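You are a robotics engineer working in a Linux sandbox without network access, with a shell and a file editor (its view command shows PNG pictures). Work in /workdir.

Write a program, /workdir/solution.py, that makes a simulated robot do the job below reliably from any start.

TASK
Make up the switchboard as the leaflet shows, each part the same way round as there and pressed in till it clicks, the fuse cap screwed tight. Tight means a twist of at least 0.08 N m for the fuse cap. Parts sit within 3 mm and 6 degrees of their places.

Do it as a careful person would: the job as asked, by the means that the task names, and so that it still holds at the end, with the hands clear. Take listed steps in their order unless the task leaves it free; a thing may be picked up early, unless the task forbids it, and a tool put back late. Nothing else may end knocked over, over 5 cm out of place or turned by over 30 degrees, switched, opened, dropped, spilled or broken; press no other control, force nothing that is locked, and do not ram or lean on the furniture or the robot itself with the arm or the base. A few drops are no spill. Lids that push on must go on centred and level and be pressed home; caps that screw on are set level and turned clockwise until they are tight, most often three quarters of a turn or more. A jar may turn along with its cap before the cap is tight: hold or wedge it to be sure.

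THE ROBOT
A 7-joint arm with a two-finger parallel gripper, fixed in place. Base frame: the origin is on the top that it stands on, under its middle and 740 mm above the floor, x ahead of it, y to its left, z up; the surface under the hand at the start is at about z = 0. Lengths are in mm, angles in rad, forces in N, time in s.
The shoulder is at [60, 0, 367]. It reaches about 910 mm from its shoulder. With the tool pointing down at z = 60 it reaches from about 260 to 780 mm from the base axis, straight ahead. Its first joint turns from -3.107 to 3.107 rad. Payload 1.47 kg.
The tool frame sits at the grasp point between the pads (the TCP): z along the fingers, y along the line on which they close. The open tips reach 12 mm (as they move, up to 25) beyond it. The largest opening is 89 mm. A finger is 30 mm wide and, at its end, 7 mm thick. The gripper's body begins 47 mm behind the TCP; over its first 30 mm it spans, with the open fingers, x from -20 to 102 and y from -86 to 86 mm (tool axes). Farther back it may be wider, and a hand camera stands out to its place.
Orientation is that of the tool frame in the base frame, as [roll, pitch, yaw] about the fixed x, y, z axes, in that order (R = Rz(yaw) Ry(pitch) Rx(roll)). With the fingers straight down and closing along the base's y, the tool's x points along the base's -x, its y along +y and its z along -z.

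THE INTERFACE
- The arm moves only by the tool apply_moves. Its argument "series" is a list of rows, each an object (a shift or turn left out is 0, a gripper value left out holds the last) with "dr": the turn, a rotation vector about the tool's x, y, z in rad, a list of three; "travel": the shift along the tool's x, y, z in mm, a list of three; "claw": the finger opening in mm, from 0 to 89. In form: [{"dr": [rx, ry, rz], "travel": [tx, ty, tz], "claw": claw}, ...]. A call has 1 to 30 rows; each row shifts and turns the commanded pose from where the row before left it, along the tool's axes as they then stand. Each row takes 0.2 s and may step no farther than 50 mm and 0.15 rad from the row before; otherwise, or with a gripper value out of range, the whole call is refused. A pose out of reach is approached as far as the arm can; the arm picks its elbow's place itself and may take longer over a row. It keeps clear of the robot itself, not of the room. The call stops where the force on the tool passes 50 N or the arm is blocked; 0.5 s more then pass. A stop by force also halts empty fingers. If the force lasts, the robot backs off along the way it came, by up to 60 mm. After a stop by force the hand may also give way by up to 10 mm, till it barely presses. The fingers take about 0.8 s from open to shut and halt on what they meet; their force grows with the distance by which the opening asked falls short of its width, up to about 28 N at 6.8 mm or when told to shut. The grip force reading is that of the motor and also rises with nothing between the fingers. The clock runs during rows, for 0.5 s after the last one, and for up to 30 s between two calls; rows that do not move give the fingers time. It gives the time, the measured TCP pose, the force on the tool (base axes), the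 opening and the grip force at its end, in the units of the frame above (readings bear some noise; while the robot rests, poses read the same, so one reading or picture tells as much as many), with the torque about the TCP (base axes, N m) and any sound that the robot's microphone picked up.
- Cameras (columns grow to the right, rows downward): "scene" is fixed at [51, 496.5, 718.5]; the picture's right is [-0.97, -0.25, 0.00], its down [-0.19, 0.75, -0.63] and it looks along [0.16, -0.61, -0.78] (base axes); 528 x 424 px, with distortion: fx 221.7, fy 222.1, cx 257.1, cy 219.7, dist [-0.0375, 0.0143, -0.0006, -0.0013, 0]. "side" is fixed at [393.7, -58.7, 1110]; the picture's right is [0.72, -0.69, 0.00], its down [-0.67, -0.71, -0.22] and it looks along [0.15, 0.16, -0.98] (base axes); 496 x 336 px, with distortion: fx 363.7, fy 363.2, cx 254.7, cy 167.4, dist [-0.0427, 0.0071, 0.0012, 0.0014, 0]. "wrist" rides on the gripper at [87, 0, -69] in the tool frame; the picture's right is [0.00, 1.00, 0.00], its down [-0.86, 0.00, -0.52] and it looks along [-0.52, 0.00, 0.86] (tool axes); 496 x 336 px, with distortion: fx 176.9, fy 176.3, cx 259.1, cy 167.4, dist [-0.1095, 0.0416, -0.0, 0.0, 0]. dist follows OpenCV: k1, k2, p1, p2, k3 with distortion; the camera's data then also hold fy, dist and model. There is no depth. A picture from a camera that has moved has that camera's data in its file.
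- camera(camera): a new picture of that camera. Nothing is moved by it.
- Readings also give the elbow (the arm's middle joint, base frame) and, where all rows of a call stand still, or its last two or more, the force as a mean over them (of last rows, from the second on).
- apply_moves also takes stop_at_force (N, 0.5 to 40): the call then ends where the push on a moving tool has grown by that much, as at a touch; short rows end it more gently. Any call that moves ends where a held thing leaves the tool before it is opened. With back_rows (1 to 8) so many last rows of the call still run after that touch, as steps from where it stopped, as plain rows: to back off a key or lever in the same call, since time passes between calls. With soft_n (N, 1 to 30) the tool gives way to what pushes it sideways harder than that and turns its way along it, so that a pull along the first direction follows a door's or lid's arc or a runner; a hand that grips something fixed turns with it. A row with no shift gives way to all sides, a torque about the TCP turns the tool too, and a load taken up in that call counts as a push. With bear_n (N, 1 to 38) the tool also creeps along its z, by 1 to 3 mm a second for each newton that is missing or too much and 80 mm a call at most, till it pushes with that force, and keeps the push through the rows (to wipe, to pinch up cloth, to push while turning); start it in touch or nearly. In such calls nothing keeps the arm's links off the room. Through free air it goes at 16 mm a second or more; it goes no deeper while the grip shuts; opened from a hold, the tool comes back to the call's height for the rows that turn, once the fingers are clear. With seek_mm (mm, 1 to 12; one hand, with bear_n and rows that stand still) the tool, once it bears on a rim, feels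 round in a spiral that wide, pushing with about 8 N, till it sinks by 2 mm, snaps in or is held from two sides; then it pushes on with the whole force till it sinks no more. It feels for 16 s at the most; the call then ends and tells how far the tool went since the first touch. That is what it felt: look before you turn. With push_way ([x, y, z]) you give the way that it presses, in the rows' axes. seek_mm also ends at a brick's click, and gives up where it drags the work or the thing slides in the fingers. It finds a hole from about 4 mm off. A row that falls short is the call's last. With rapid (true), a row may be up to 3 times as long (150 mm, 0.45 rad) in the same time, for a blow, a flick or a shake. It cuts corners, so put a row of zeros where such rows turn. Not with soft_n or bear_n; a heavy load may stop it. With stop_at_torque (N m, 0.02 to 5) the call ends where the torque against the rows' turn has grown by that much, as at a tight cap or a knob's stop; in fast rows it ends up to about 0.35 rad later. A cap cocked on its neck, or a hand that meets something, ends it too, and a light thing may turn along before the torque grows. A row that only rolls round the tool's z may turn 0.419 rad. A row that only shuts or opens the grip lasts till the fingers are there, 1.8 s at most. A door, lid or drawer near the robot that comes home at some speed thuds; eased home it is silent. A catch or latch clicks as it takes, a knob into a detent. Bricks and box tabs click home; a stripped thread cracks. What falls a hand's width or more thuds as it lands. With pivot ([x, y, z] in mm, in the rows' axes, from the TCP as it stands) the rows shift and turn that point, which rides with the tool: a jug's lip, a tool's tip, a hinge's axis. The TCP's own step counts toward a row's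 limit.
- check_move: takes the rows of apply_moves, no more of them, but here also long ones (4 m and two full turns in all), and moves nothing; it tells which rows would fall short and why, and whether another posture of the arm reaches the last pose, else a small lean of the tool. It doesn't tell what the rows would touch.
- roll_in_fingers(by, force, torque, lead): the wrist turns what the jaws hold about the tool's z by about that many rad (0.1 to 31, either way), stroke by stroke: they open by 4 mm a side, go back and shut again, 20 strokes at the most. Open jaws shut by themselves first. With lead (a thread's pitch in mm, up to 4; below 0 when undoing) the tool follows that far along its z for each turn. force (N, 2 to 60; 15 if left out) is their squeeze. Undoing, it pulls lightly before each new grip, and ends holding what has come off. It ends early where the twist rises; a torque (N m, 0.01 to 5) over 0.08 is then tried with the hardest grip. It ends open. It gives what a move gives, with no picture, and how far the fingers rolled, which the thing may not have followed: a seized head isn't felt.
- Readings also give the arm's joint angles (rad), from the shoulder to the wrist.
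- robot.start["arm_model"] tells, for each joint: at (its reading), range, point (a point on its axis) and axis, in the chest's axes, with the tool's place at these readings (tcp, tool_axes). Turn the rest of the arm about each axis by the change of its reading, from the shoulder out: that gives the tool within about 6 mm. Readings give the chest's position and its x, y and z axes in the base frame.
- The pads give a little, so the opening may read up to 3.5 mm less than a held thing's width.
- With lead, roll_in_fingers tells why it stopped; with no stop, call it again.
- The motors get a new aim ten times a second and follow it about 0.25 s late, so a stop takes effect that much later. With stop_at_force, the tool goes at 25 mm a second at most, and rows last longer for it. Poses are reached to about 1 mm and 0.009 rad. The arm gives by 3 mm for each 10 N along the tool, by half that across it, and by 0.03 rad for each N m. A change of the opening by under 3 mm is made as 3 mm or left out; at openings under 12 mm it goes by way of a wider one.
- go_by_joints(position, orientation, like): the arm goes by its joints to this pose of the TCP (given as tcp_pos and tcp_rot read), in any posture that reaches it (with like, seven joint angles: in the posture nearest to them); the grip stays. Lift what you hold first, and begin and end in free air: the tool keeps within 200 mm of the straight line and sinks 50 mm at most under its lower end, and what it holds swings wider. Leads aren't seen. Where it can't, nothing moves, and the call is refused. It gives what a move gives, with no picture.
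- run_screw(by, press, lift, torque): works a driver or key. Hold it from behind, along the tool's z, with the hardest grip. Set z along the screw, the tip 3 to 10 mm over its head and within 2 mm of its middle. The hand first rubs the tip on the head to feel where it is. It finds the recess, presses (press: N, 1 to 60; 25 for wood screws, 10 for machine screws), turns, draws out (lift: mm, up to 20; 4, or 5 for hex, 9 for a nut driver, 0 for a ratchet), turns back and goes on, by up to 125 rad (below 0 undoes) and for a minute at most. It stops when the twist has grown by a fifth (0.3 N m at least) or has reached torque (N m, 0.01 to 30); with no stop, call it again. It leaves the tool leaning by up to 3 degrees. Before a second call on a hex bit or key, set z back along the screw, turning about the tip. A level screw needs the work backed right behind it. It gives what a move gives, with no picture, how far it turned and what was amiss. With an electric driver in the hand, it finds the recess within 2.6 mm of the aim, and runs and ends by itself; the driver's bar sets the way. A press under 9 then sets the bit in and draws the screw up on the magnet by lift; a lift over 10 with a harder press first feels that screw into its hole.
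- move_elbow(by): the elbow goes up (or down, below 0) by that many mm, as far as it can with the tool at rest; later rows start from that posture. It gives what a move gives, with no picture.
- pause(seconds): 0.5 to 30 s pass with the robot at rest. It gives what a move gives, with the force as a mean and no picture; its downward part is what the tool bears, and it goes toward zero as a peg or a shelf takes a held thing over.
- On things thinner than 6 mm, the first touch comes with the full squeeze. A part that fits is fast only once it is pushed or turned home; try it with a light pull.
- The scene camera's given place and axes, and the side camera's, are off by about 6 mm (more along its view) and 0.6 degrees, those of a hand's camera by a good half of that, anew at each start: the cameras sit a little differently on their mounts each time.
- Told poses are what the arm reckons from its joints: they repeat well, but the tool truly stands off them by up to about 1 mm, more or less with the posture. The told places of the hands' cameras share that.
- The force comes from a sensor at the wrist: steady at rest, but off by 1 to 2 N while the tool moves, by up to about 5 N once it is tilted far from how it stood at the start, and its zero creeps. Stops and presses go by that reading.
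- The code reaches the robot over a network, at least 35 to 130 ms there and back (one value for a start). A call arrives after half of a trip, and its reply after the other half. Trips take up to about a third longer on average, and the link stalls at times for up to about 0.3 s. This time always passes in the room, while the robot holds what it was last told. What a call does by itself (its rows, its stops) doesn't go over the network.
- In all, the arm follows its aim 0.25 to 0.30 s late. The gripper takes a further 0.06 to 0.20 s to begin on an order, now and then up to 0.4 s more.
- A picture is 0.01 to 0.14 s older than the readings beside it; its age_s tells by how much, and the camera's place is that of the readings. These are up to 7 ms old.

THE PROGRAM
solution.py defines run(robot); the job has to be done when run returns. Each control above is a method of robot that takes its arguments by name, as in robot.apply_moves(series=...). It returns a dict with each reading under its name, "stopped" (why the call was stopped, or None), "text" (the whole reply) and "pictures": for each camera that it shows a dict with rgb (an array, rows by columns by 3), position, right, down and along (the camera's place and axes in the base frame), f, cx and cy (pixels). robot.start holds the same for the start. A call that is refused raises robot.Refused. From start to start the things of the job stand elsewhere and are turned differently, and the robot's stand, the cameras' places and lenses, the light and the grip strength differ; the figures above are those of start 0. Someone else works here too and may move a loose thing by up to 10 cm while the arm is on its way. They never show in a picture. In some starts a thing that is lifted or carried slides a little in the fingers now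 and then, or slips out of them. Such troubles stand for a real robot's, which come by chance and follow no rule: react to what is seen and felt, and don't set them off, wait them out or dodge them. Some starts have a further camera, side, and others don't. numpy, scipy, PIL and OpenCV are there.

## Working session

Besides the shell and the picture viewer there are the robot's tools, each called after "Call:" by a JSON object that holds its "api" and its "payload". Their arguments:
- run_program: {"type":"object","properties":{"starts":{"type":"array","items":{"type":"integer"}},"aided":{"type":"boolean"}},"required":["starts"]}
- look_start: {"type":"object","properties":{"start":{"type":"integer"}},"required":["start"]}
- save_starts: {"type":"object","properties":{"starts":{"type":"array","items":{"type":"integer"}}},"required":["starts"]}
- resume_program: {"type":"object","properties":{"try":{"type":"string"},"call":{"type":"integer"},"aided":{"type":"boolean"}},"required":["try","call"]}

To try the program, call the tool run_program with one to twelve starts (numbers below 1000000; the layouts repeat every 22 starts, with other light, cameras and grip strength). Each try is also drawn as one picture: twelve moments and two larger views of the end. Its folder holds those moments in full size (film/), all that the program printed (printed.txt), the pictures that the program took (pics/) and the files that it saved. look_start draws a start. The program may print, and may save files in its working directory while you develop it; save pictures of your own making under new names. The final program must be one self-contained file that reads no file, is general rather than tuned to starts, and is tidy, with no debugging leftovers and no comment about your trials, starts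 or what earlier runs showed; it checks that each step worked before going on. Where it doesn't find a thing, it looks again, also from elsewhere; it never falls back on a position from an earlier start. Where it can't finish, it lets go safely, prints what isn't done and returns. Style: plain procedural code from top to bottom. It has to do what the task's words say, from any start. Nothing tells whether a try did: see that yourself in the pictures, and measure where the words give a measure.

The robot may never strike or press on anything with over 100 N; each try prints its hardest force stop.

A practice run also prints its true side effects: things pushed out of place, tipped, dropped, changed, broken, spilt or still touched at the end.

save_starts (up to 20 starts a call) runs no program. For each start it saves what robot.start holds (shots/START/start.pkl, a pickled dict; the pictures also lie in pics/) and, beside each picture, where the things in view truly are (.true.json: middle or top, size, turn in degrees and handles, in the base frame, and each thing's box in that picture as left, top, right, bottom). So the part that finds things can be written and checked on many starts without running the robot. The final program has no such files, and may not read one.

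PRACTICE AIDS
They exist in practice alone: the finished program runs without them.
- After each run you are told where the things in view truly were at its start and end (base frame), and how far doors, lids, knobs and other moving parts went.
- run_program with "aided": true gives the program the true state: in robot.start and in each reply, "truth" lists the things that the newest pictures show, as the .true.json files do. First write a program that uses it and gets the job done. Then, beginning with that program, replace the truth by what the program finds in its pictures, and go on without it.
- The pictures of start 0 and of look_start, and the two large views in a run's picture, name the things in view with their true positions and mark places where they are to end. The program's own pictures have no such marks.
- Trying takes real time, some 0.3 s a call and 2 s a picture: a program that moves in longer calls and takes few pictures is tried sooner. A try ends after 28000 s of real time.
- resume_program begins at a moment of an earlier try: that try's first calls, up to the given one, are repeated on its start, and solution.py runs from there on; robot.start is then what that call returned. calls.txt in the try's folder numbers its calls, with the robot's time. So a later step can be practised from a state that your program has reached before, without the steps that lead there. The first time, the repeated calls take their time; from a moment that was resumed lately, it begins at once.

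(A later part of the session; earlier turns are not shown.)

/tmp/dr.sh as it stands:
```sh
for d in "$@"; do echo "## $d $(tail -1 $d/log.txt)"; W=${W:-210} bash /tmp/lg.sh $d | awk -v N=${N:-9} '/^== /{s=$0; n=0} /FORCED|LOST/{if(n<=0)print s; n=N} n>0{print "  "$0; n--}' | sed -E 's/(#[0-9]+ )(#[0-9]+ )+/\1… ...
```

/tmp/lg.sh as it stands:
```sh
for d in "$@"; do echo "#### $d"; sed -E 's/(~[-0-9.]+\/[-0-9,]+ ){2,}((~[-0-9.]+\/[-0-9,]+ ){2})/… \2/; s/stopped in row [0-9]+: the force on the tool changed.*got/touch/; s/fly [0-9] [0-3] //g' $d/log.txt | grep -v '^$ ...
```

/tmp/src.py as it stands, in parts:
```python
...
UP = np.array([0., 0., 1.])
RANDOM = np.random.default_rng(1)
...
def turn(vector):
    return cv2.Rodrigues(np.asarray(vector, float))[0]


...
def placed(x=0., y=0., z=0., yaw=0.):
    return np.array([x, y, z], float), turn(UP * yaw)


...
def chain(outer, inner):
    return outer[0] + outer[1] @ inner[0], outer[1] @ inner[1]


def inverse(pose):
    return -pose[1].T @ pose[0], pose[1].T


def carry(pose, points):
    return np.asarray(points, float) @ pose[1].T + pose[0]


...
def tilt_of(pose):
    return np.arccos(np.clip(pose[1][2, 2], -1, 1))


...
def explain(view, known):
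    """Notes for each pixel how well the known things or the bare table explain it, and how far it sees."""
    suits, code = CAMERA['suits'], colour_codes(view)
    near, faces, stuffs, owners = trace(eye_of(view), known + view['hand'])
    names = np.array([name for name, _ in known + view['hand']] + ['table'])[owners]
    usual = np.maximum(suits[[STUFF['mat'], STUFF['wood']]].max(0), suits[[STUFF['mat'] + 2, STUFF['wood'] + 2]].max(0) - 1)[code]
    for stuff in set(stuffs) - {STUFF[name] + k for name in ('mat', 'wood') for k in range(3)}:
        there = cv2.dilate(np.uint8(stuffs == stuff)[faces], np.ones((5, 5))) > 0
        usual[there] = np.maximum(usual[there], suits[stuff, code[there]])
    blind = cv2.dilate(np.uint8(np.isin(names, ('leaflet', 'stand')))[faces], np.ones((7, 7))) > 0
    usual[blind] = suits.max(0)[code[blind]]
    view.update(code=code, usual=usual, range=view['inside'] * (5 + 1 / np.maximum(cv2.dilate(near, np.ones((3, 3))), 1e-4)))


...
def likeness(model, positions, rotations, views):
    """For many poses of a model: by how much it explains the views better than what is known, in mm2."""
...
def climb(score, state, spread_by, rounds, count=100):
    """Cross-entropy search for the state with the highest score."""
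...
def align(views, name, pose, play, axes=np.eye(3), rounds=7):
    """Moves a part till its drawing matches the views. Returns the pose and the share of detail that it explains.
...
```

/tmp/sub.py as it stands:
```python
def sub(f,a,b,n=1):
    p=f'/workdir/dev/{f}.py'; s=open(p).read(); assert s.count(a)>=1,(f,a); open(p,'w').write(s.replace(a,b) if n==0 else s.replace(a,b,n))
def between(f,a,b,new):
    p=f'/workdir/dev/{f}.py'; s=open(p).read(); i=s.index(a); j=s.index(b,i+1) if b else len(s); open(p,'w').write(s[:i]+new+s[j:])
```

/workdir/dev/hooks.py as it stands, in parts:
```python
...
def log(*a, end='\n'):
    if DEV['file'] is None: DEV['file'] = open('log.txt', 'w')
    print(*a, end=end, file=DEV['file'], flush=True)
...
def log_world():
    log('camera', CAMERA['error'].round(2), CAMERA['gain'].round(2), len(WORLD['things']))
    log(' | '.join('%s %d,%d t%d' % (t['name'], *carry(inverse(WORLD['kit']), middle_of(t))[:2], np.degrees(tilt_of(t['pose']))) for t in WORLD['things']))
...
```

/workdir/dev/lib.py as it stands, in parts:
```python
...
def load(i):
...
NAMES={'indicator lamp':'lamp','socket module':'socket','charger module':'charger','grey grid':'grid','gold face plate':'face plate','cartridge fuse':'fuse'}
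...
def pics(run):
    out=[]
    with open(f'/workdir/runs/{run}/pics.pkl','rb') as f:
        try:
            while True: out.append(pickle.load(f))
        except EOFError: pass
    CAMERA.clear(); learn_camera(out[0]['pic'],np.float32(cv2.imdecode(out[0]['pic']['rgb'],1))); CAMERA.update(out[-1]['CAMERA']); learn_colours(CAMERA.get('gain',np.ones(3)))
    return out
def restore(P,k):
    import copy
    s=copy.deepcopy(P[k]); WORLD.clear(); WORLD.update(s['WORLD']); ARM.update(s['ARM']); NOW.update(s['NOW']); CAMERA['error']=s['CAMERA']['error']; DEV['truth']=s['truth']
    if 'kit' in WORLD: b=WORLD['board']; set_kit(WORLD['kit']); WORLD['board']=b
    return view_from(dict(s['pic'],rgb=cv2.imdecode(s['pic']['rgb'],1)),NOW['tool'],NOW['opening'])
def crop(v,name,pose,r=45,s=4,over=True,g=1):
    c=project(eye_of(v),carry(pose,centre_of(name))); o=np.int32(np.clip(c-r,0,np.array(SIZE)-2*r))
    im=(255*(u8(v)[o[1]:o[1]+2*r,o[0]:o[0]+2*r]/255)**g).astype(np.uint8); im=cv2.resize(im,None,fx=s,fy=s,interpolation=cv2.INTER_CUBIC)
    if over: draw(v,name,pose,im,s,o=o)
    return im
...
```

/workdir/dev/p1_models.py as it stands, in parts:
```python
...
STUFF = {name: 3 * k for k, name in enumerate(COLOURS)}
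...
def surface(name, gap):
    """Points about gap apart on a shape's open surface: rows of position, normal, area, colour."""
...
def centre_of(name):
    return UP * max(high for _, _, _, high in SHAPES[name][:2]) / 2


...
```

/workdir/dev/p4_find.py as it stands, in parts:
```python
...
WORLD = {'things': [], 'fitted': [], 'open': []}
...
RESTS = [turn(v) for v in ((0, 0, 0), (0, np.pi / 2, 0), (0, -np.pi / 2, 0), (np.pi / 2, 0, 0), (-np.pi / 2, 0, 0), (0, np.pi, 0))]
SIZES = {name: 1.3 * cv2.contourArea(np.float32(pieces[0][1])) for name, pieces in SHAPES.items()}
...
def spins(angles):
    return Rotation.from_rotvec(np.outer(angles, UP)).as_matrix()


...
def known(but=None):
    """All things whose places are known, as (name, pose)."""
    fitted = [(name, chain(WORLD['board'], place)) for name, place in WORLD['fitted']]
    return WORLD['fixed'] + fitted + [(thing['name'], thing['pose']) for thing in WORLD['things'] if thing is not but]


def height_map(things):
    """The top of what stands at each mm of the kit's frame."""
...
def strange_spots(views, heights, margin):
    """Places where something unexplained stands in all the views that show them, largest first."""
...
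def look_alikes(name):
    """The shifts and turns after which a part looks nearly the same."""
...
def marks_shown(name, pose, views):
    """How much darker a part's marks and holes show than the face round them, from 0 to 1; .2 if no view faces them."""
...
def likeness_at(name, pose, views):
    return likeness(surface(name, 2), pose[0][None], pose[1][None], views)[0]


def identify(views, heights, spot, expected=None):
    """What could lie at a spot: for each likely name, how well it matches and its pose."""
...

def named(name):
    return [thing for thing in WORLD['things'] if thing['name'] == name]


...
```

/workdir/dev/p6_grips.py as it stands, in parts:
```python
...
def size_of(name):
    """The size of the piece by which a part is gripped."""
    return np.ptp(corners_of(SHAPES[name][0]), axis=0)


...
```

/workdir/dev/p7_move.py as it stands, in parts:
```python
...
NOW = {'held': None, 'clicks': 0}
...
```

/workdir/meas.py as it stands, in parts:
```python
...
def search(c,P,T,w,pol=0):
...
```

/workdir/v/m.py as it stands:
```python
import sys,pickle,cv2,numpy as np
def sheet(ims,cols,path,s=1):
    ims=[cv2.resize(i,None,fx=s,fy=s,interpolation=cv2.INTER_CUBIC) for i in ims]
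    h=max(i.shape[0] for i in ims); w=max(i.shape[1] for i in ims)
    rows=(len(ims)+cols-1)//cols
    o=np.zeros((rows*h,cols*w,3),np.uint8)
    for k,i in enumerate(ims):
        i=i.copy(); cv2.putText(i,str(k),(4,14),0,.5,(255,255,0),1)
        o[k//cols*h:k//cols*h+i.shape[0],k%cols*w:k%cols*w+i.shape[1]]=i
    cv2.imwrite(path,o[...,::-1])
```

```bash
cd /workdir; cat > dev/k6.py <<'E'
from lib import *
ims=[]
for run,ks,at in (('024_start46',(44,45,51),(-50,48,80)),('024_start55',(36,37,38),(-60,32,75)),('024_start44',(79,80,81),(43,-38,75)),('024_start42',(42,43,45),(60,32,50))):
    P=pics(run)
    for k in ks:
        v=restore(P,k); ims.append(crop(v,'lamp',chain(WORLD['kit'],placed(*at[:2],at[2]-15)),50,4,False))
    print([(t['name'],carry(inverse(WORLD['kit']),t['centre']).round(),t['yaw'],t['tilt'],t['foot_top_z']) for t in P[ks[1]]['truth'] if t['tilt']>3])
sheet(ims,3,'v/a.png')
E
python3 dev/k6.py; awk '/^== 14 /,0' runs/024_start44/log.txt | sed -n '14,44p' | cut -c1-250
```

```text
[('indicator lamp', array([-49.,  48.,  82.]), 141.0, 180, [65.0, 99.0])]
[('fuse holder', array([-60.,  30.,  81.]), -91.0, 21, [56.0, 107.0]), ('power switch', array([433., -44.,  11.]), 32.0, 85, [-2.0, 24.0])]
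[('power switch', array([ 32., -38.,  82.]), 0.0, 55, [62.0, 102.0])]
[('fuse holder', array([60., 31., 38.]), -39.0, 83, [13.0, 62.0]), ('socket module', array([ 303., -140.,   21.]), 150.0, 21, [-2.0, 44.0])]
grasp True [-0.6 -0.1  0.1] 44.8 of 45.0
[stop: stopped in row 3: the held thing left the tool; the commanded pose is now the measured one] LOST power switch 32.3 [  41. -164.   50.]
missed power switch
fly 1 2 #75 fly 0 3 #76 fly 0 3 #77 take power switch fit cost 1.9 lean 0 open 62
fly 0 2 #78 inspect power switch {'power switch': 1.61}
    moved 0.7 0.8° t0 true power switch e[-0.6  0.6] yaw -1 tilt 0 foot 0
grasp True [ 0.2 -0.3 -0.6] 45.2 of 45.0
fly 1 2 FORCED DROP 0.9547898315422961 [ 43. -38. 100.]
LOST power switch 0.0 [ 42. -38.  99.]
missed power switch
fly 0 3 #79 fly 0 3 #80 fly 0 3 #81 gone fuse cap
closer [-54.  44.  81.]
fly 0 3 #82 fly 0 3 #83 closer [-55.  19.  81.]
fly 0 3 #84 fly 0 3 #85 fly 0 3 #86 fly 0 3 #87 inspect power switch {'power switch': 1.49}
    moved 2.1 1.9° t58 true power switch e[3.  0.3] yaw -2 tilt 55 foot 62
take power switch stage 0 cost 0.5 lean 18 open 73
fly 0 2 #88 inspect power switch {'power switch': 1.49}
    moved 1.5 1.1° t57 true power switch e[2.6 0.2] yaw -1 tilt 55 foot 62
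grasp True [ 0.7 -0.   0.5] 44.8 of 45.0
fly 1 2 #89 grip 0.59 0.58  [-1.1  0.8 -0.3] [-0. -2. -0.] set down [ 0.4 -0.3  0.8] stopped in row 7: the force on the tool changed by as much as was asked; the commanded pose now lies on the row's line, as far along as the tool got
#90 inspect power switch {'power switch': 1.8}
    moved 1.8 0.1° t0 true power switch e[0.7 0.6] yaw 0 tilt 0 foot 0
fly 1 2 #91 fly 0 3 #92 inspect power switch {'power switch': 1.64}
    moved 0.7 0.6° t0 true power switch e[0.1 0.5] yaw -0 tilt 0 foot 0
take power switch stage 0 cost 0.3 lean 0 open 40
fly 0 2 #93 inspect power switch {'power switch': 1.57}
    moved 0.1 0.0° t0 true power switch e[0.2 0.5] yaw -0 tilt 0 foot 0
grasp True [0.  0.  0.2] 22.8 of 23.0
fly 0 2 #94 grip 0.06 0.38  [ 6.8  0.  -3.4] [0. 8. 0.] set down [0.7 0.7 0.8] stopped in row 7: the force on the tool changed by as much as was asked; the commanded pose now lies on the row's line, as far along as the tool got
#95 inspect power switch {'power switch': 1.51}
    moved 1.1 0.0° t0 true power switch e[ 0.5 -0.6] yaw -0 tilt 0 foot 0
```

View /workdir/v/a.png

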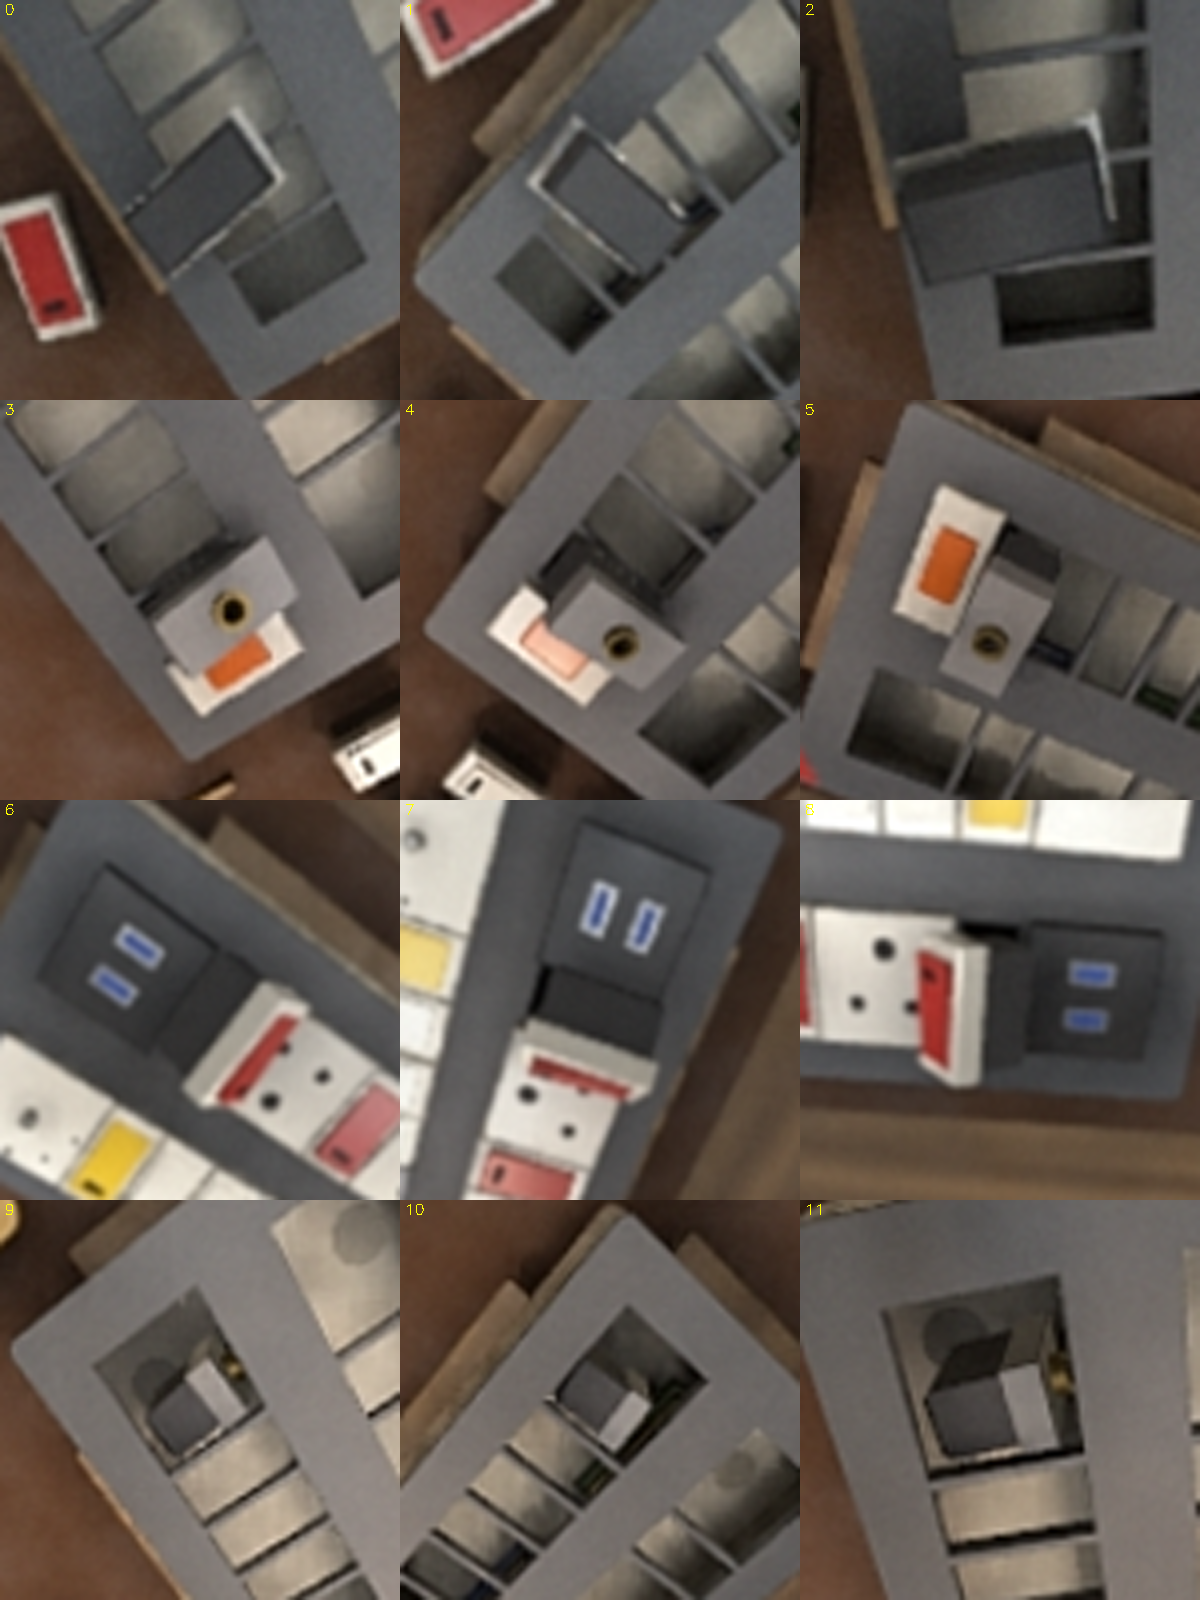

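```bash
cd /workdir; cat > dev/k7.py <<'E'
from lib import *
import subprocess,re
for f in sorted(glob.glob('/workdir/runs/0[12][892]_*/log.txt')):
    s=open(f).read()
    for m in re.finditer(r'LOST (.*)',s):
        run=f.split('/')[-2]; k=int(re.search(r'#(\d+)',s[m.end():]).group(1)); P=pics(run); restore(P,k)
        prev=P[k-1]['NOW']['tool'][0]; I=inverse(WORLD['kit'])
        print(run,m.group(1),'last picture at',carry(I,prev).round(),'held then',bool(P[k-1]['NOW']['held']),'view at',carry(I,NOW['tool'][0]).round(), '|', s[m.start()-150:m.start()].split('\n')[-1][:70])
        print('     ',re.search(r'moved.*',s[m.end():]).group(0) if 'moved' in s[m.end():] else '')
E
python3 dev/k7.py; N=16 W=170 bash /tmp/dr.sh runs/024_start{34,51} | grep -A16 '== 15\|== 16'
```

```text
019_start28 bell push 0.0 last picture at [276.   5. 110.] held then False view at [126.  65. 247.] | fly 1 2 [stop: the held thing left the tool; the commanded pose is now
      moved 0.5 0.7° t0 true bell push e[-0.6 -0.6] yaw -0 tilt 0 foot 12
019_start40 charger 0.0 last picture at [ 121. -164.   98.] held then False view at [ 93. -31. 247.] | fly 1 2 [stop: the held thing left the tool; the commanded pose is now
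      moved 2.2 0.9° t84 true charger module e[-0.  -1.2] yaw -0 tilt 85 foot 10
019_start40 charger 22.5 last picture at [ 119. -166.   98.] held then False view at [ 114. -153.  247.] | [stop: stopped in row 3: the held thing left the tool; the commanded p
      moved 1.0 0.4° t0 true charger module e[-0.8 -1.9] yaw -180 tilt 0 foot 0
022_start29 light switch 0.0 last picture at [-319.    5.  110.] held then False view at [-155.  103.  247.] | fly 1 2 [stop: the held thing left the tool; the commanded pose is now
      moved 1.2 0.8° t179 true light switch e[-0.8  0.8] yaw 1 tilt 175 foot 9
022_start35 light switch 5.6 last picture at [-453.   27.   80.] held then False view at [-464.  138.  247.] | fly 1 1 [stop: the held thing left the tool; the commanded pose is now
      moved 0.6 0.1° t84 true light switch e[2.7 0.8] yaw 1 tilt 85 foot -2
022_start39 grid 0.0 last picture at [-255.   93.   94.] held then False view at [-119.  101.  247.] | fly 1 2 [stop: the held thing left the tool; the commanded pose is now
      moved
== 16 fuse t=929.8 real 2231
  FORCED DROP 0.9849256879382258 [-59.  37. 107.]
  LOST fuse 0.0 [-59.  37. 107.]
  missed fuse
  #92 …closer [59. 28. 81.]
  #95 …inspect fuse {}
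  missed fuse
  #99 …closer [ 54. -30.  81.]
  #102 …closer [-14.  29.  84.]
  #104 …closer [11. 31. 84.]
  #106 …thumb -6.0 thumb lift -6.0
  hunt fuse
  #108 …closer [585. -44.   7.]
  closer [ 56. -18.  81.]
  #117 …closer [-43. -81.  33.]
  #119 …inspect fuse {}
  missed fuse
--
== 16 fuse t=841.7 real 1959
  FORCED DROP 0.9888110500570406 [-55.  38. 106.]
  LOST fuse 0.0 [-56.  37. 106.]
  missed fuse
  #89 …thumb -6.1 thumb lift -6.1
  hunt fuse
  #92 …inspect fuse {'fuse': 1.51}
      moved 1.3 0.0° t90
  NO PLAN fuse
  #112 …gone fuse
  hunt fuse
  #114 …closer [-426. -109.    7.]
  #123 …inspect fuse {'fuse': 1.51}
      moved 1.0 1.0° t90
  NO PLAN fuse
  #134 …inspect fuse {'fuse': 1.53}
      moved 0.1 0.2° t89
```

```bash
cd /workdir; N=7 W=170 bash /tmp/dr.sh runs/024_start{36,39,59,61,32,48}; awk '/^== 2 /,/^== 3 /' runs/024_start46/log.txt | tail -4 | cut -c1-900
```

```text
## runs/024_start36 END t=1200 real 2839
== 2 grid t=139.7 real 407
  FORCED DROP 0.7724449010489345 [-29.  64. 125.]
  LOST grid 0.0 [-28.  64. 152.]
  missed grid
  #21 …grid scatter 0 share 0.37
  grid scatter 30 share 0.94
  take grid fit cost -0.2 lean 3 open 60
  #24 grid scatter 0 share 0.84
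  grasp True [ 0.4 -0.1  0.5] 50.2 of 50.0
== 10 socket t=568.1 real 1579
  FORCED DROP 1.0 [-71. -34.  90.]
  LOST socket 0.0 [-71. -33. 115.]
  missed socket
  #54 …closer [ 73. -48.  24.]
  #57 …closer [-340.   25.   19.]
  #59 …closer [-215.  142.   19.]
  #61 …thumb 1.7 … ~4.2/-6,2,17 ~3.5/-5,1,17 click
  thumb lift 0.5
== 17 knob t=960.3 real 2427
  FORCED DROP 0.802881293039706 [103. -11. 144.]
  [heard: thud, thud] LOST knob 0.0 [104. -11. 145.]
  missed knob
  #95 …closer [131.  11.  20.]
  #98 …closer [-94.   8.  81.]
  #100 …closer [132. -30.  20.]
  #102 …hunt knob
  #104 …closer [122. -55.  22.]
## runs/024_start39 END t=1370 real 3131
== 7 light switch t=354.7 real 979
  FORCED DROP 0.23346213958238649 [-245.   70.  108.]
  [heard: thud] LOST light switch 0.0 [-246.   70.  108.]
  missed light switch
  #36 …inspect light switch {'light switch': 1.76, 'bell push': 1.69, 'power switch': 1.69}
      moved 0.8 0.1° t84 true light switch e[-1.5 -0.2] yaw -0 tilt 85 foot 10
  take light switch stage 5 cost 1.2 lean 36 open 55
  #41 inspect light switch {'light switch': 1.73, 'bell push': 1.67, 'power switch': 1.67}
      moved 0.4 0.2° t84 true light switch e[-1.2 -0.4] yaw 0 tilt 85 foot 10
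== 12 charger t=757.6 real 1850
  [stop: the held thing left the tool; the commanded pose is now the measured one] LOST charger 31.9 [ 85. -36. 100.]
  missed charger
  #76 …take charger fit cost -0.3 lean 3 open 62
  #79 inspect charger {'charger': 1.47}
      moved 2.6 3.2° t0 true charger module e[-0.1 -1.3] yaw -180 tilt 0 foot 65
  grasp True [-0.1  0.1 -0.3] 44.8 of 45.0
  #80 grip 0.73 0.75  [ 0.   0.9 -0.2] [-0.  1.  0.] board 0.87 [0.1 0.5] -0.23 floor -1.0 probe 20.3 True seek 1.6 [-0.2 -0.2] … ~2.1/-4,2,14 ~1.1/-6,4,17 click
== 14 power switch t=877.4 real 2118
  FORCED DROP 0.3166950473947623 [  95. -139.  127.]
  [heard: thud] LOST power switch 0.0 [  95. -140.  127.]
  missed power switch
  #91 …inspect power switch {'power switch': 1.68}
      moved 0.5 0.3° t84 true power switch e[ 1.  -3.9] yaw 0 tilt 85 foot -2
  take power switch stage 0 cost 0.8 lean 18 open 62
  #96 inspect power switch {'power switch': 1.64}
      moved 0.6 0.2° t84 true power switch e[ 0.8 -3.9] yaw 0 tilt 85 foot -2
== 15 face plate t=1027.6 real 2403
  FORCED DROP 0.48914237511715686 [183. 102. 203.]
  [heard: thud] LOST face plate 0.0 [183. 102. 229.]
  missed face plate
  #105 …face plate scatter 0 share 0.35
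  face plate scatter 30 share 0.95
  take face plate fit cost 2.3 lean 17 open 38
  #108 face plate scatter 0 share 0.99
  grasp True [-0.1 -0.  -0.6] 21.7 of 21.5
## runs/024_start59 END t=1344 real 3043
== 2 grid t=124.3 real 354
  FORCED DROP 0.687506373645592 [-45.  85. 138.]
  LOST grid 0.0 [-45.  85. 162.]
  missed grid
  #21 …grid scatter 0 share 0.18
  grid scatter 30 share 0.93
  take grid fit cost 2.7 lean 18 open 56
  #24 grid scatter 0 share 0.85
  grasp True [-0.2 -0.2  0.1] 50.0 of 50.0
== 3 lamp t=228.1 real 606
  FORCED DROP 2.0 [-82.  33.  71.]
  LOST lamp 0.0 [-82.  34.  97.]
  missed lamp
  #28 …inspect lamp {'lamp': 1.63, 'bell push': 1.48, 'light switch': 1.49, 'power switch': 1.48}
      moved 0.6 0.2° t84 true indicator lamp e[ 2.2 -1.1] yaw 180 tilt 85 foot 63
  take lamp stage 0 cost 0.8 lean 18 open 62
  #33 inspect lamp {'lamp': 1.64, 'bell push': 1.27, 'light switch': 1.3, 'power switch': 1.24}
      moved 0.2 0.1° t84 true indicator lamp e[ 2.2 -1. ] yaw 180 tilt 85 foot 63
== 12 charger t=713.2 real 1757
  [stop: the held thing left the tool; the commanded pose is now the measured one] LOST charger 7.0 [107. -45. 117.]
  missed charger
  #74 …inspect charger {'charger': 1.43}
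      moved 2.8 6.3° t84 true charger module e[-0.7 -0.6] yaw -180 tilt 83 foot 9
  take charger stage 0 cost 0.7 lean 18 open 56
  #79 inspect charger {}
  missed charger
== 12 charger t=713.2 real 1757
  [stop: stopped in row 4: the held thing left the tool; the commanded pose is now the measured one] LOST charger 30.0 [  61. -165.   50.]
  missed charger
  #89 …take charger fit cost -0.2 lean 0 open 62
  #92 inspect charger {'charger': 1.75}
      moved 1.0 0.1° t0 true charger module e[-1.   0.1] yaw 180 tilt 0 foot 0
  grasp True [ 0.4 -1.1 -0.6] 45.1 of 45.0
  #93 grip 0.76 0.76  [ 0.6 -0.5 -0.2] [0. 1. 1.] board 0.90 [ 0.6 -0.1] 0.03 floor -1.0 probe 21.3 True seek 1.3 [-1.4 -0.3] … ~2.0/-6,2,16 ~0.9/-6,3,18 click
== 17 knob t=1107.9 real 2586
  FORCED DROP 0.9617512490842022 [ 77.  28. 116.]
  LOST knob 0.0 [ 77.  29. 116.]
  missed knob
  #120 …inspect knob {'knob': 1.53}
      moved 0.5 6.8° t0
  take knob stage 0 cost 1.4 lean 0 open 46
  #125 inspect knob {'knob': 1.44}
      moved 0.1 2.9° t0
## runs/024_start61 END t=1564 real 3377
== 11 socket t=558.0 real 1418
  FORCED DROP 0.8859278535109831 [ -6. -29. 111.]
  LOST socket 0.0 [ -6. -29. 111.]
  missed socket
  #62 …closer [ 69. -45.  23.]
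  #65 …closer [ -2. -64.  72.]
  #67 …closer [-56.  26.  82.]
  #69 …thumb 31.2 thumb lift 31.2
  thumb 30.8 thumb lift 30.8
== 11 socket t=558.0 real 1418
  [stop: stopped in row 4: the held thing left the tool; the commanded pose is now the measured one] LOST socket 21.3 [  60. -165.   51.]
  missed socket
  #126 …take socket fit cost -0.3 lean 0 open 62
  #129 inspect socket {'socket': 1.8, 'charger': 1.34}
      moved 0.9 0.1° t0 true socket module e[0.1 0. ] yaw 0 tilt 0 foot 0
  grasp True [0.3 0.  0.5] 44.7 of 45.0
  #130 grip 0.62 0.62  [-0.3 -0.2 -0.5] [ 0. -1.  0.] board 0.84 [0.2 0.3] -0.10 floor -1.5 probe 20.0 True seek 1.7 [-1.8 -0.6] ~2.8/-5,2,9 ~2.7/-4,2,12 ~1.6/-4,1,13 click
== 14 power switch t=1096.6 real 2492
  FORCED DROP 0.707426507001381 [ 81. -71. 140.]
  LOST power switch 0.0 [ 82. -71. 140.]
  missed power switch
  #144 …inspect power switch {'power switch': 1.67}
      moved 0.6 0.1° t84 true power switch e[2.4 1.9] yaw -0 tilt 85 foot -2
  take power switch stage 0 cost 0.8 lean 18 open 62
  #149 inspect power switch {'power switch': 1.66}
      moved 0.5 0.0° t84 true power switch e[2.2 2.1] yaw -0 tilt 85 foot -2
== 15 face plate t=1251.7 real 2781
  FORCED DROP 0.32266096657215687 [220. 117. 186.]
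  [heard: thud] LOST face plate 0.0 [220. 117. 212.]
  missed face plate
  #158 …face plate scatter 0 share 0.24
  face plate scatter 30 share 0.96
  take face plate fit cost 3.5 lean 10 open 49
  #161 face plate scatter 0 share 0.95
  grasp True [ 0.3 -0.6  0.2] 21.6 of 21.5
## runs/024_start32 fly 0 3 #125 fly 0 3 #126 fly 0 3 #127 face plate scatter 0 share 0.30
== 4 fuse holder t=275.0 real 748
  FORCED DROP 2.0 [-58.  34.  72.]
  LOST fuse holder 0.0 [-59.  33.  97.]
  missed fuse holder
  #35 …closer [-83. -44.  24.]
  #38 …closer [-65.  29.  30.]
  #40 …closer [-63.  48.  30.]
  #42 …thumb 20.6 … ~4.7/-2,-2,9 ~3.6/-1,-1,11 click
  thumb lift 0.6
== 14 power switch t=946.6 real 2272
  FORCED DROP 0.6855074011204063 [-22.  32. 130.]
  LOST power switch 0.0 [-22.  32. 130.]
  missed power switch
  #98 …closer [ 9.  3. 72.]
  #101 …closer [-21.  -0.  73.]
  #103 …hunt power switch
  #105 …inspect power switch {'power switch': 1.16}
      moved 2.8 5.2° t49 true power switch e[-0.3  4.6] yaw -0 tilt 47 foot 62
== 15 face plate t=1121.3 real 2613
  FORCED DROP 0.8172004759182308 [ 64.  48. 145.]
  LOST face plate 0.0 [ 65.  48. 170.]
  missed face plate
  #125 …face plate scatter 0 share 0.30
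## runs/024_start48 fly 0 3 #101 fly 0 3 #102 fly 0 3 #103 face plate scatter 0 share 0.27
== 2 grid t=168.7 real 431
  FORCED DROP 0.42968004126290615 [-110.  129.  142.]
  [heard: thud] LOST grid 0.0 [-111.  129.  166.]
  missed grid
  #31 …grid scatter 0 share 0.40
  grid scatter 30 share 0.90
  take grid fit cost 2.3 lean 16 open 67
  #34 grid scatter 0 share 0.91
  grasp True [ 0.5 -0.2  0.6] 49.9 of 50.0
== 3 lamp t=246.7 real 590
  FORCED DROP 2.0 [-83.  34.  72.]
  LOST lamp 0.0 [-82.  34.  97.]
  missed lamp
  #38 …closer [-82. -46.  25.]
  #41 …closer [ 75. -47.  23.]
  #43 …closer [-59.  41.  24.]
  #45 …inspect lamp {'lamp': 1.56, 'bell push': 1.43, 'light switch': 1.47, 'power switch': 1.44}
      moved 0.8 0.0° t84 true indicator lamp e[ 2.  -0.3] yaw 179 tilt 85 foot 63
== 15 face plate t=872.5 real 2044
  FORCED DROP 0.8256930939368807 [ 74.  43. 150.]
  LOST face plate 0.0 [ 74.  43. 175.]
  missed face plate
  #101 …face plate scatter 0 share 0.27
thumb lift -0.2
#42      true grey grid e[ 0.2 -0.3] yaw -0 tilt 0 foot 52

== 3 lamp t=382.9 real 1079
```

```bash
cd /workdir; cat > dev/k8.py <<'E'
from lib import *
P=pics('024_start44')
for k in (78,82,84,86,91,len(P)-1):
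    restore(P,k); print(k,end=' '); log_world()
v=[restore(P,k) for k in (79,80,81)]; restore(P,79)
c=named('fuse cap')[0]; sheet([crop(x,'fuse cap',c['pose']) for x in v],3,'v/a.png')
E
python3 dev/k8.py | grep -v ^camera | sed 's/camera.*//'; grep -c . runs/024_start44/log.txt; grep -h 'gone' runs/024*/log.txt | grep -o 'gone.*' | sort | uniq -c; grep -n -A3 'floor -1.5 probe 7.2' runs/024_start46/log.txt | cut -c1-700
```

```text
78 
face plate 255,126 t0 | fuse 0,150 t0 | knob -319,-72 t0 | power switch 42,-168 t0 | fuse cap 32,-37 t45
82 
face plate 255,126 t0 | fuse 0,150 t0 | knob -319,-72 t0 | power switch 34,-37 t56
84 
face plate 255,126 t0 | fuse 0,150 t0 | knob -319,-72 t0 | power switch 34,-37 t56
86 
face plate 255,126 t0 | fuse 0,150 t0 | knob -319,-72 t0 | power switch 34,-37 t56 | fuse cap 51,5 t101
91 
face plate 255,126 t0 | fuse 0,150 t0 | knob -319,-72 t0 | power switch 18,-164 t0 | fuse cap 51,5 t101
170 
face plate 255,126 t0 | fuse 0,150 t0 | knob -319,-72 t0 | power switch 20,-165 t0 | fuse cap 51,5 t101
312
      9 gone fuse
      1 gone fuse cap
53:fly 0 2 #41 grip 0.82 0.82  [ 0.3 -0.2 -0.4] [-0. -0.  0.] floor -1.5 probe 7.2 True seek 4.9 [0.6 0.6] floor -1.5 probe 6.4 True seek 6.0 [0.9 0.3] floor -1.5 probe 6.1 True seek 8.5 [ 4.3 -3.9] floor -1.5 probe 5.4 True seek 5.3 [0.2 1.8] floor -1.5 probe 8.0 True seek 6.3 [0.5 1.3] fly 0 2 thumb 1.3 ~4.1/-2,0,6 ~4.0/-4,1,11 ~4.0/-4,1,15 ~3.9/-7,2,19 ~3.8/-5,1,20 ~2.8/-7,1,24 click
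54-thumb lift -0.2
55-#42      true grey grid e[ 0.2 -0.3] yaw -0 tilt 0 foot 52
56-
```

View /workdir/v/a.png

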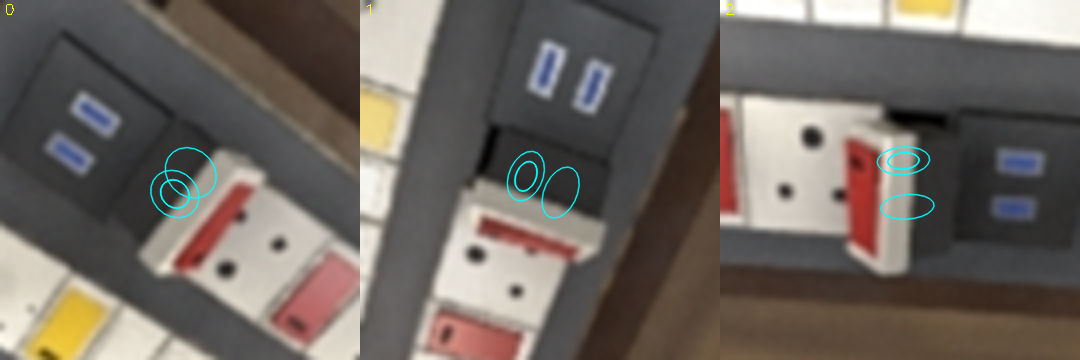

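```bash
cd /workdir; cat > /tmp/e5.py <<'E'
exec(open('/tmp/sub.py').read())
sub('p3_colour',"""        usual[there] = np.maximum(usual[there], suits[stuff, code[there]])
""","""        shaded = stuff + (stuff == STUFF['cream'] and len(WORLD['fitted']) > 2)
        usual[there] = np.maximum(usual[there], suits[stuff:shaded + 1, code[there]].max(0))
""")
sub('p4_find','def named(name)','''def tumbled(name, views, spot):
    """Searches the board round a spot for a part in any attitude, wedged in a window or not. Gives the same as identify."""
    centre, found = centre_of(name), []

    def score(centres, rotations):
        return likeness(surface(name, 2 if name == 'fuse' else 6), centres - rotations @ centre, rotations, views)

    rotations = Rotation.random(24000, RANDOM).as_matrix()
    rotations[::2] = spins(RANDOM.uniform(0, 7, 12000)) @ np.array(RESTS * 2000)
    centres = np.r_[spot[:2], 72] + RANDOM.normal(size=(24000, 3)) * (12, 12, 4) + UP * size_of(name).min() / 3
    scores = np.concatenate([score(centres[k:k + 2000], rotations[k:k + 2000]) for k in range(0, 24000, 2000)])
    for k in np.argsort(-scores)[:16]:
        match, state = climb(lambda states: score(states[:, :3], Rotation.from_rotvec(states[:, 3:]).as_matrix() @ rotations[k]),
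                             (*centres[k], 0, 0, 0), (4, 4, 3, .2, .2, .2), 8, 80)
        rotation = turn(state[3:]) @ rotations[k]
        found.append((match, (state[:3] - rotation @ centre, rotation)))
    found.sort(key=lambda guess: -guess[0])
    fits = [align(views, name, chain(rough, change), (3, 3, 3, 3, 3, 3), rounds=12)
            for _, rough in found[:6] for change in look_alikes(name)]
    qualities = [share + .4 * marks_shown(name, pose, views) + .5 * min(likeness_at(name, pose, views) / SIZES[name], 1)
                 for pose, share in fits]
    log('tumbled', np.round([m for m, _ in found[:6]]), ['%.2f %.2f' % (fits[k][1], qualities[k]) for k in np.argsort(qualities)[::-1][:4]])  # dev
    pose, share = fits[np.argmax(qualities)]
    return {name: (1 + share, pose)} if share > .45 else {}


def named(name)''')
E
python3 /tmp/e5.py; cat > dev/k9.py <<'E'
from lib import *
import re
CASES=[('024_start46','lamp',44),('024_start55','fuse holder',36),('024_start44','fan regulator',47),('024_start44','power switch',79),('024_start36','socket',54),('024_start39','charger',76),('024_start59','lamp',28),('024_start61','socket',62),('024_start32','fuse holder',35),('024_start32','power switch',98),('024_start48','lamp',38),('024_start59','knob',120),('024_start34','fuse',92),('024_start51','fuse',89),('024_start42','fuse holder',42),('024_start36','knob',95)]
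def covered(heights): return heights
ims=[]
for run,name,k in CASES[int(sys.argv[1])::2]:
    P=pics(run); vs=[restore(P,j) for j in (k,k+1,k+2)]; restore(P,k)
    WORLD['things']=[t for t in WORLD['things'] if not (t['name']=='fuse cap' and t['pose'][0][2]>50)]
    last=[float(x) for x in re.findall(r'LOST %s \S+ \[(.*?)\]'%name,open(f'/workdir/runs/{run}/log.txt').read().split('#%d '%k)[0])[-1].split()]
    for v in vs: explain(v,known())
    I=inverse(WORLD['kit']); H=height_map(known()); H[400-75:400+75,640-113:640+113]=H[400-75:400+75,640-113:640+113].clip(65,None)
    spots=strange_spots(vs,H,0); spots=[s for s in spots if s[2]>60]
    tr=[(carry(I,t['centre']).round(),t['tilt']) for t in P[k+1]['truth'] if NAMES.get(t['name'],t['name']).endswith(name) and t['centre'][2]>35 and np.hypot(*(carry(I,t['centre'])-last)[:2])<70]
    print('\n',run,name,'lost',last,'true',tr,'spots',[carry(I,s)[:2].round().astype(int).tolist() for s in spots])
    for s in spots[:1]:
        t=time.time(); o=tumbled(name,vs,s)
        if o: p=o[name][1]; print('   ->',carry(I,carry(p,centre_of(name))).round(),'tilt %d'%np.degrees(tilt_of(p)),'%.1fs'%(time.time()-t)); ims.append(crop(vs[1],name,p,45,3))
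        else: ims.append(crop(vs[1],name,placed(*s),45,3,False))
pickle.dump(ims,open('/tmp/ims%s.pkl'%sys.argv[1],'wb'))
E
cat > /tmp/two.sh <<'E'
export OMP_NUM_THREADS=1 OPENBLAS_NUM_THREADS=1; cd /workdir; (python3 $1 0 > /tmp/a.txt 2>&1 & sleep 1; python3 $1 1 > /tmp/b.txt 2>&1; wait); cat /tmp/a.txt /tmp/b.txt | grep .
python3 -c "
import sys,pickle; sys.path[:0]=['/workdir/v','/workdir']; from m import sheet
sheet(pickle.load(open('/tmp/ims0.pkl','rb'))+pickle.load(open('/tmp/ims1.pkl','rb')),${2:-5},'v/a.png')"
E
bash /tmp/two.sh dev/k9.py
```

```text
 024_start46 lamp lost [-105.0, 55.0, 120.0] true [(array([-49.,  48.,  82.]), 180)] spots [[65, -33], [-76, -34], [-79, 37], [1, -34], [-48, 64]]
tumbled [212. 210. 202. 189. 180. 172.] ['-0.18 -0.14', '-0.10 -0.18', '-0.34 -0.27', '-0.39 -0.31']
 024_start44 fan regulator lost [28.0, 38.0, 144.0] true [(array([30., 31., 97.]), 5)] spots [[-65, -29], [72, 35], [74, -40], [-54, 42], [36, 34], [-55, 21]]
tumbled [1191. 1018. 1004.  986.  969.  965.] ['0.60 0.62', '0.60 0.62', '0.30 0.57', '0.30 0.57']
   -> [-74. -34.  47.] tilt 150 5.3s
 024_start36 socket lost [-71.0, -33.0, 115.0] true [(array([-70., -34.,  60.]), 0)] spots [[-36, -29], [76, -35], [83, 6]]
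tumbled [ -87. -105. -200. -209. -233. -235.] ['0.88 1.27', '0.26 0.41', '0.39 0.38', '0.28 0.36']
   -> [-70. -34.  60.] tilt 2 5.6s
 024_start59 lamp lost [-82.0, 34.0, 97.0] true [(array([-96.,  33.,  76.]), 85)] spots [[65, -36], [-79, 36], [-105, 45], [-56, 37], [-80, -33]]
tumbled [210. 176. 148. 138. 132. 122.] ['0.28 0.25', '0.11 0.19', '0.07 0.13', '0.02 0.06']
 024_start32 fuse holder lost [-59.0, 33.0, 97.0] true [(array([-62.,  33.,  82.]), 12)] spots [[-72, -33], [66, -36], [-36, 36], [-58, 33]]
tumbled [343. 322. 302. 290. 281. 271.] ['0.39 0.51', '0.37 0.49', '0.35 0.47', '0.29 0.45']
 024_start48 lamp lost [-82.0, 34.0, 97.0] true [(array([-91.,  35.,  76.]), 85)] spots [[65, -34], [-80, 35], [-105, 24], [-78, -31], [-105, 50], [-56, 34]]
tumbled [236. 199. 192. 189. 184. 136.] ['0.00 0.08', '0.06 0.04', '-0.05 -0.03', '-0.07 -0.03']
 024_start34 fuse lost [-59.0, 37.0, 107.0] true [(array([-53.,  15.,  79.]), 91)] spots [[59, 28], [9, 31], [53, -38], [56, -14], [80, -39], [-58, 21], [79, -16], [-16, 36], [83, 29], [34, 40]]
tumbled [0. 0. 0. 0. 0. 0.] ['0.00 0.08', '0.00 0.08', '0.00 0.08', '0.00 0.08']
 024_start42 fuse holder lost [42.0, 63.0, 147.0] true [(array([60., 31., 38.]), 83)] spots [[73, 35], [-65, -29], [77, -39]]
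tumbled [943. 838. 791. 783. 773. 765.] ['0.22 0.69', '0.24 0.54', '0.30 0.45', '0.07 0.35']
 024_start55 fuse holder lost [-59.0, 35.0, 114.0] true [(array([-60.,  30.,  81.]), 21)] spots [[-74, -33], [68, -36], [-35, 34]]
tumbled [537. 482. 481. 441. 420. 403.] ['0.35 0.55', '0.27 0.44', '0.14 0.38', '0.13 0.36']
 024_start44 power switch lost [42.0, -38.0, 99.0] true [(array([ 32., -38.,  82.]), 55)] spots [[-54, 44], [-55, 19], [18, -36]]
tumbled [669. 614. 512. 509. 423. 362.] ['0.26 0.43', '0.30 0.41', '0.32 0.37', '0.33 0.36']
 024_start39 charger lost [85.0, -36.0, 100.0] true [(array([ 92., -39.,  81.]), 0)] spots [[76, -32], [96, -61], [-55, 20], [110, -24], [39, -34], [-54, 48]]
tumbled [3057. 3028. 2871. 2827. 2757. 2732.] ['0.77 1.20', '0.77 1.20', '0.77 1.20', '0.77 1.20']
   -> [ 93. -41.  81.] tilt 2 5.8s
 024_start61 socket lost [-6.0, -29.0, 111.0] true [(array([  2., -38.,  79.]), 35), (array([-71., -34.,  59.]), 0)] spots [[-33, -35], [63, -36], [-1, -63], [-56, 26], [-57, 48], [20, -60], [35, -35]]
tumbled [1092. 1015.  994.  933.  907.  896.] ['0.62 0.81', '0.62 0.81', '0.62 0.81', '0.54 0.72']
   -> [  1. -40.  73.] tilt 29 5.1s
 024_start32 power switch lost [-22.0, 32.0, 130.0] true [(array([-8.,  1., 91.]), 47), (array([-35., -35.,  61.]), 0)] spots [[9, 3], [-21, 0], [35, -32]]
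tumbled [1403. 1397. 1396. 1383. 1383. 1378.] ['0.06 0.58', '0.06 0.58', '0.03 0.56', '0.03 0.50']
 024_start59 knob lost [77.0, 29.0, 116.0] true [] spots [[-54, 55], [-64, 70], [-52, 24]]
tumbled [298. 294. 292. 290. 285. 272.] ['0.33 0.49', '0.32 0.47', '0.29 0.45', '0.30 0.44']
 024_start51 fuse lost [-56.0, 37.0, 106.0] true [(array([-37.,   1.,  77.]), 90)] spots []
 024_start36 knob lost [104.0, -11.0, 145.0] true [] spots [[-94, 8], [-51, 3], [-51, 49], [-73, 4]]
tumbled [211. 174. 172. 171. 163. 162.] ['0.54 0.64', '0.46 0.58', '0.48 0.57', '0.42 0.53']
   -> [-58.  21.  67.] tilt 92 1.4s
```

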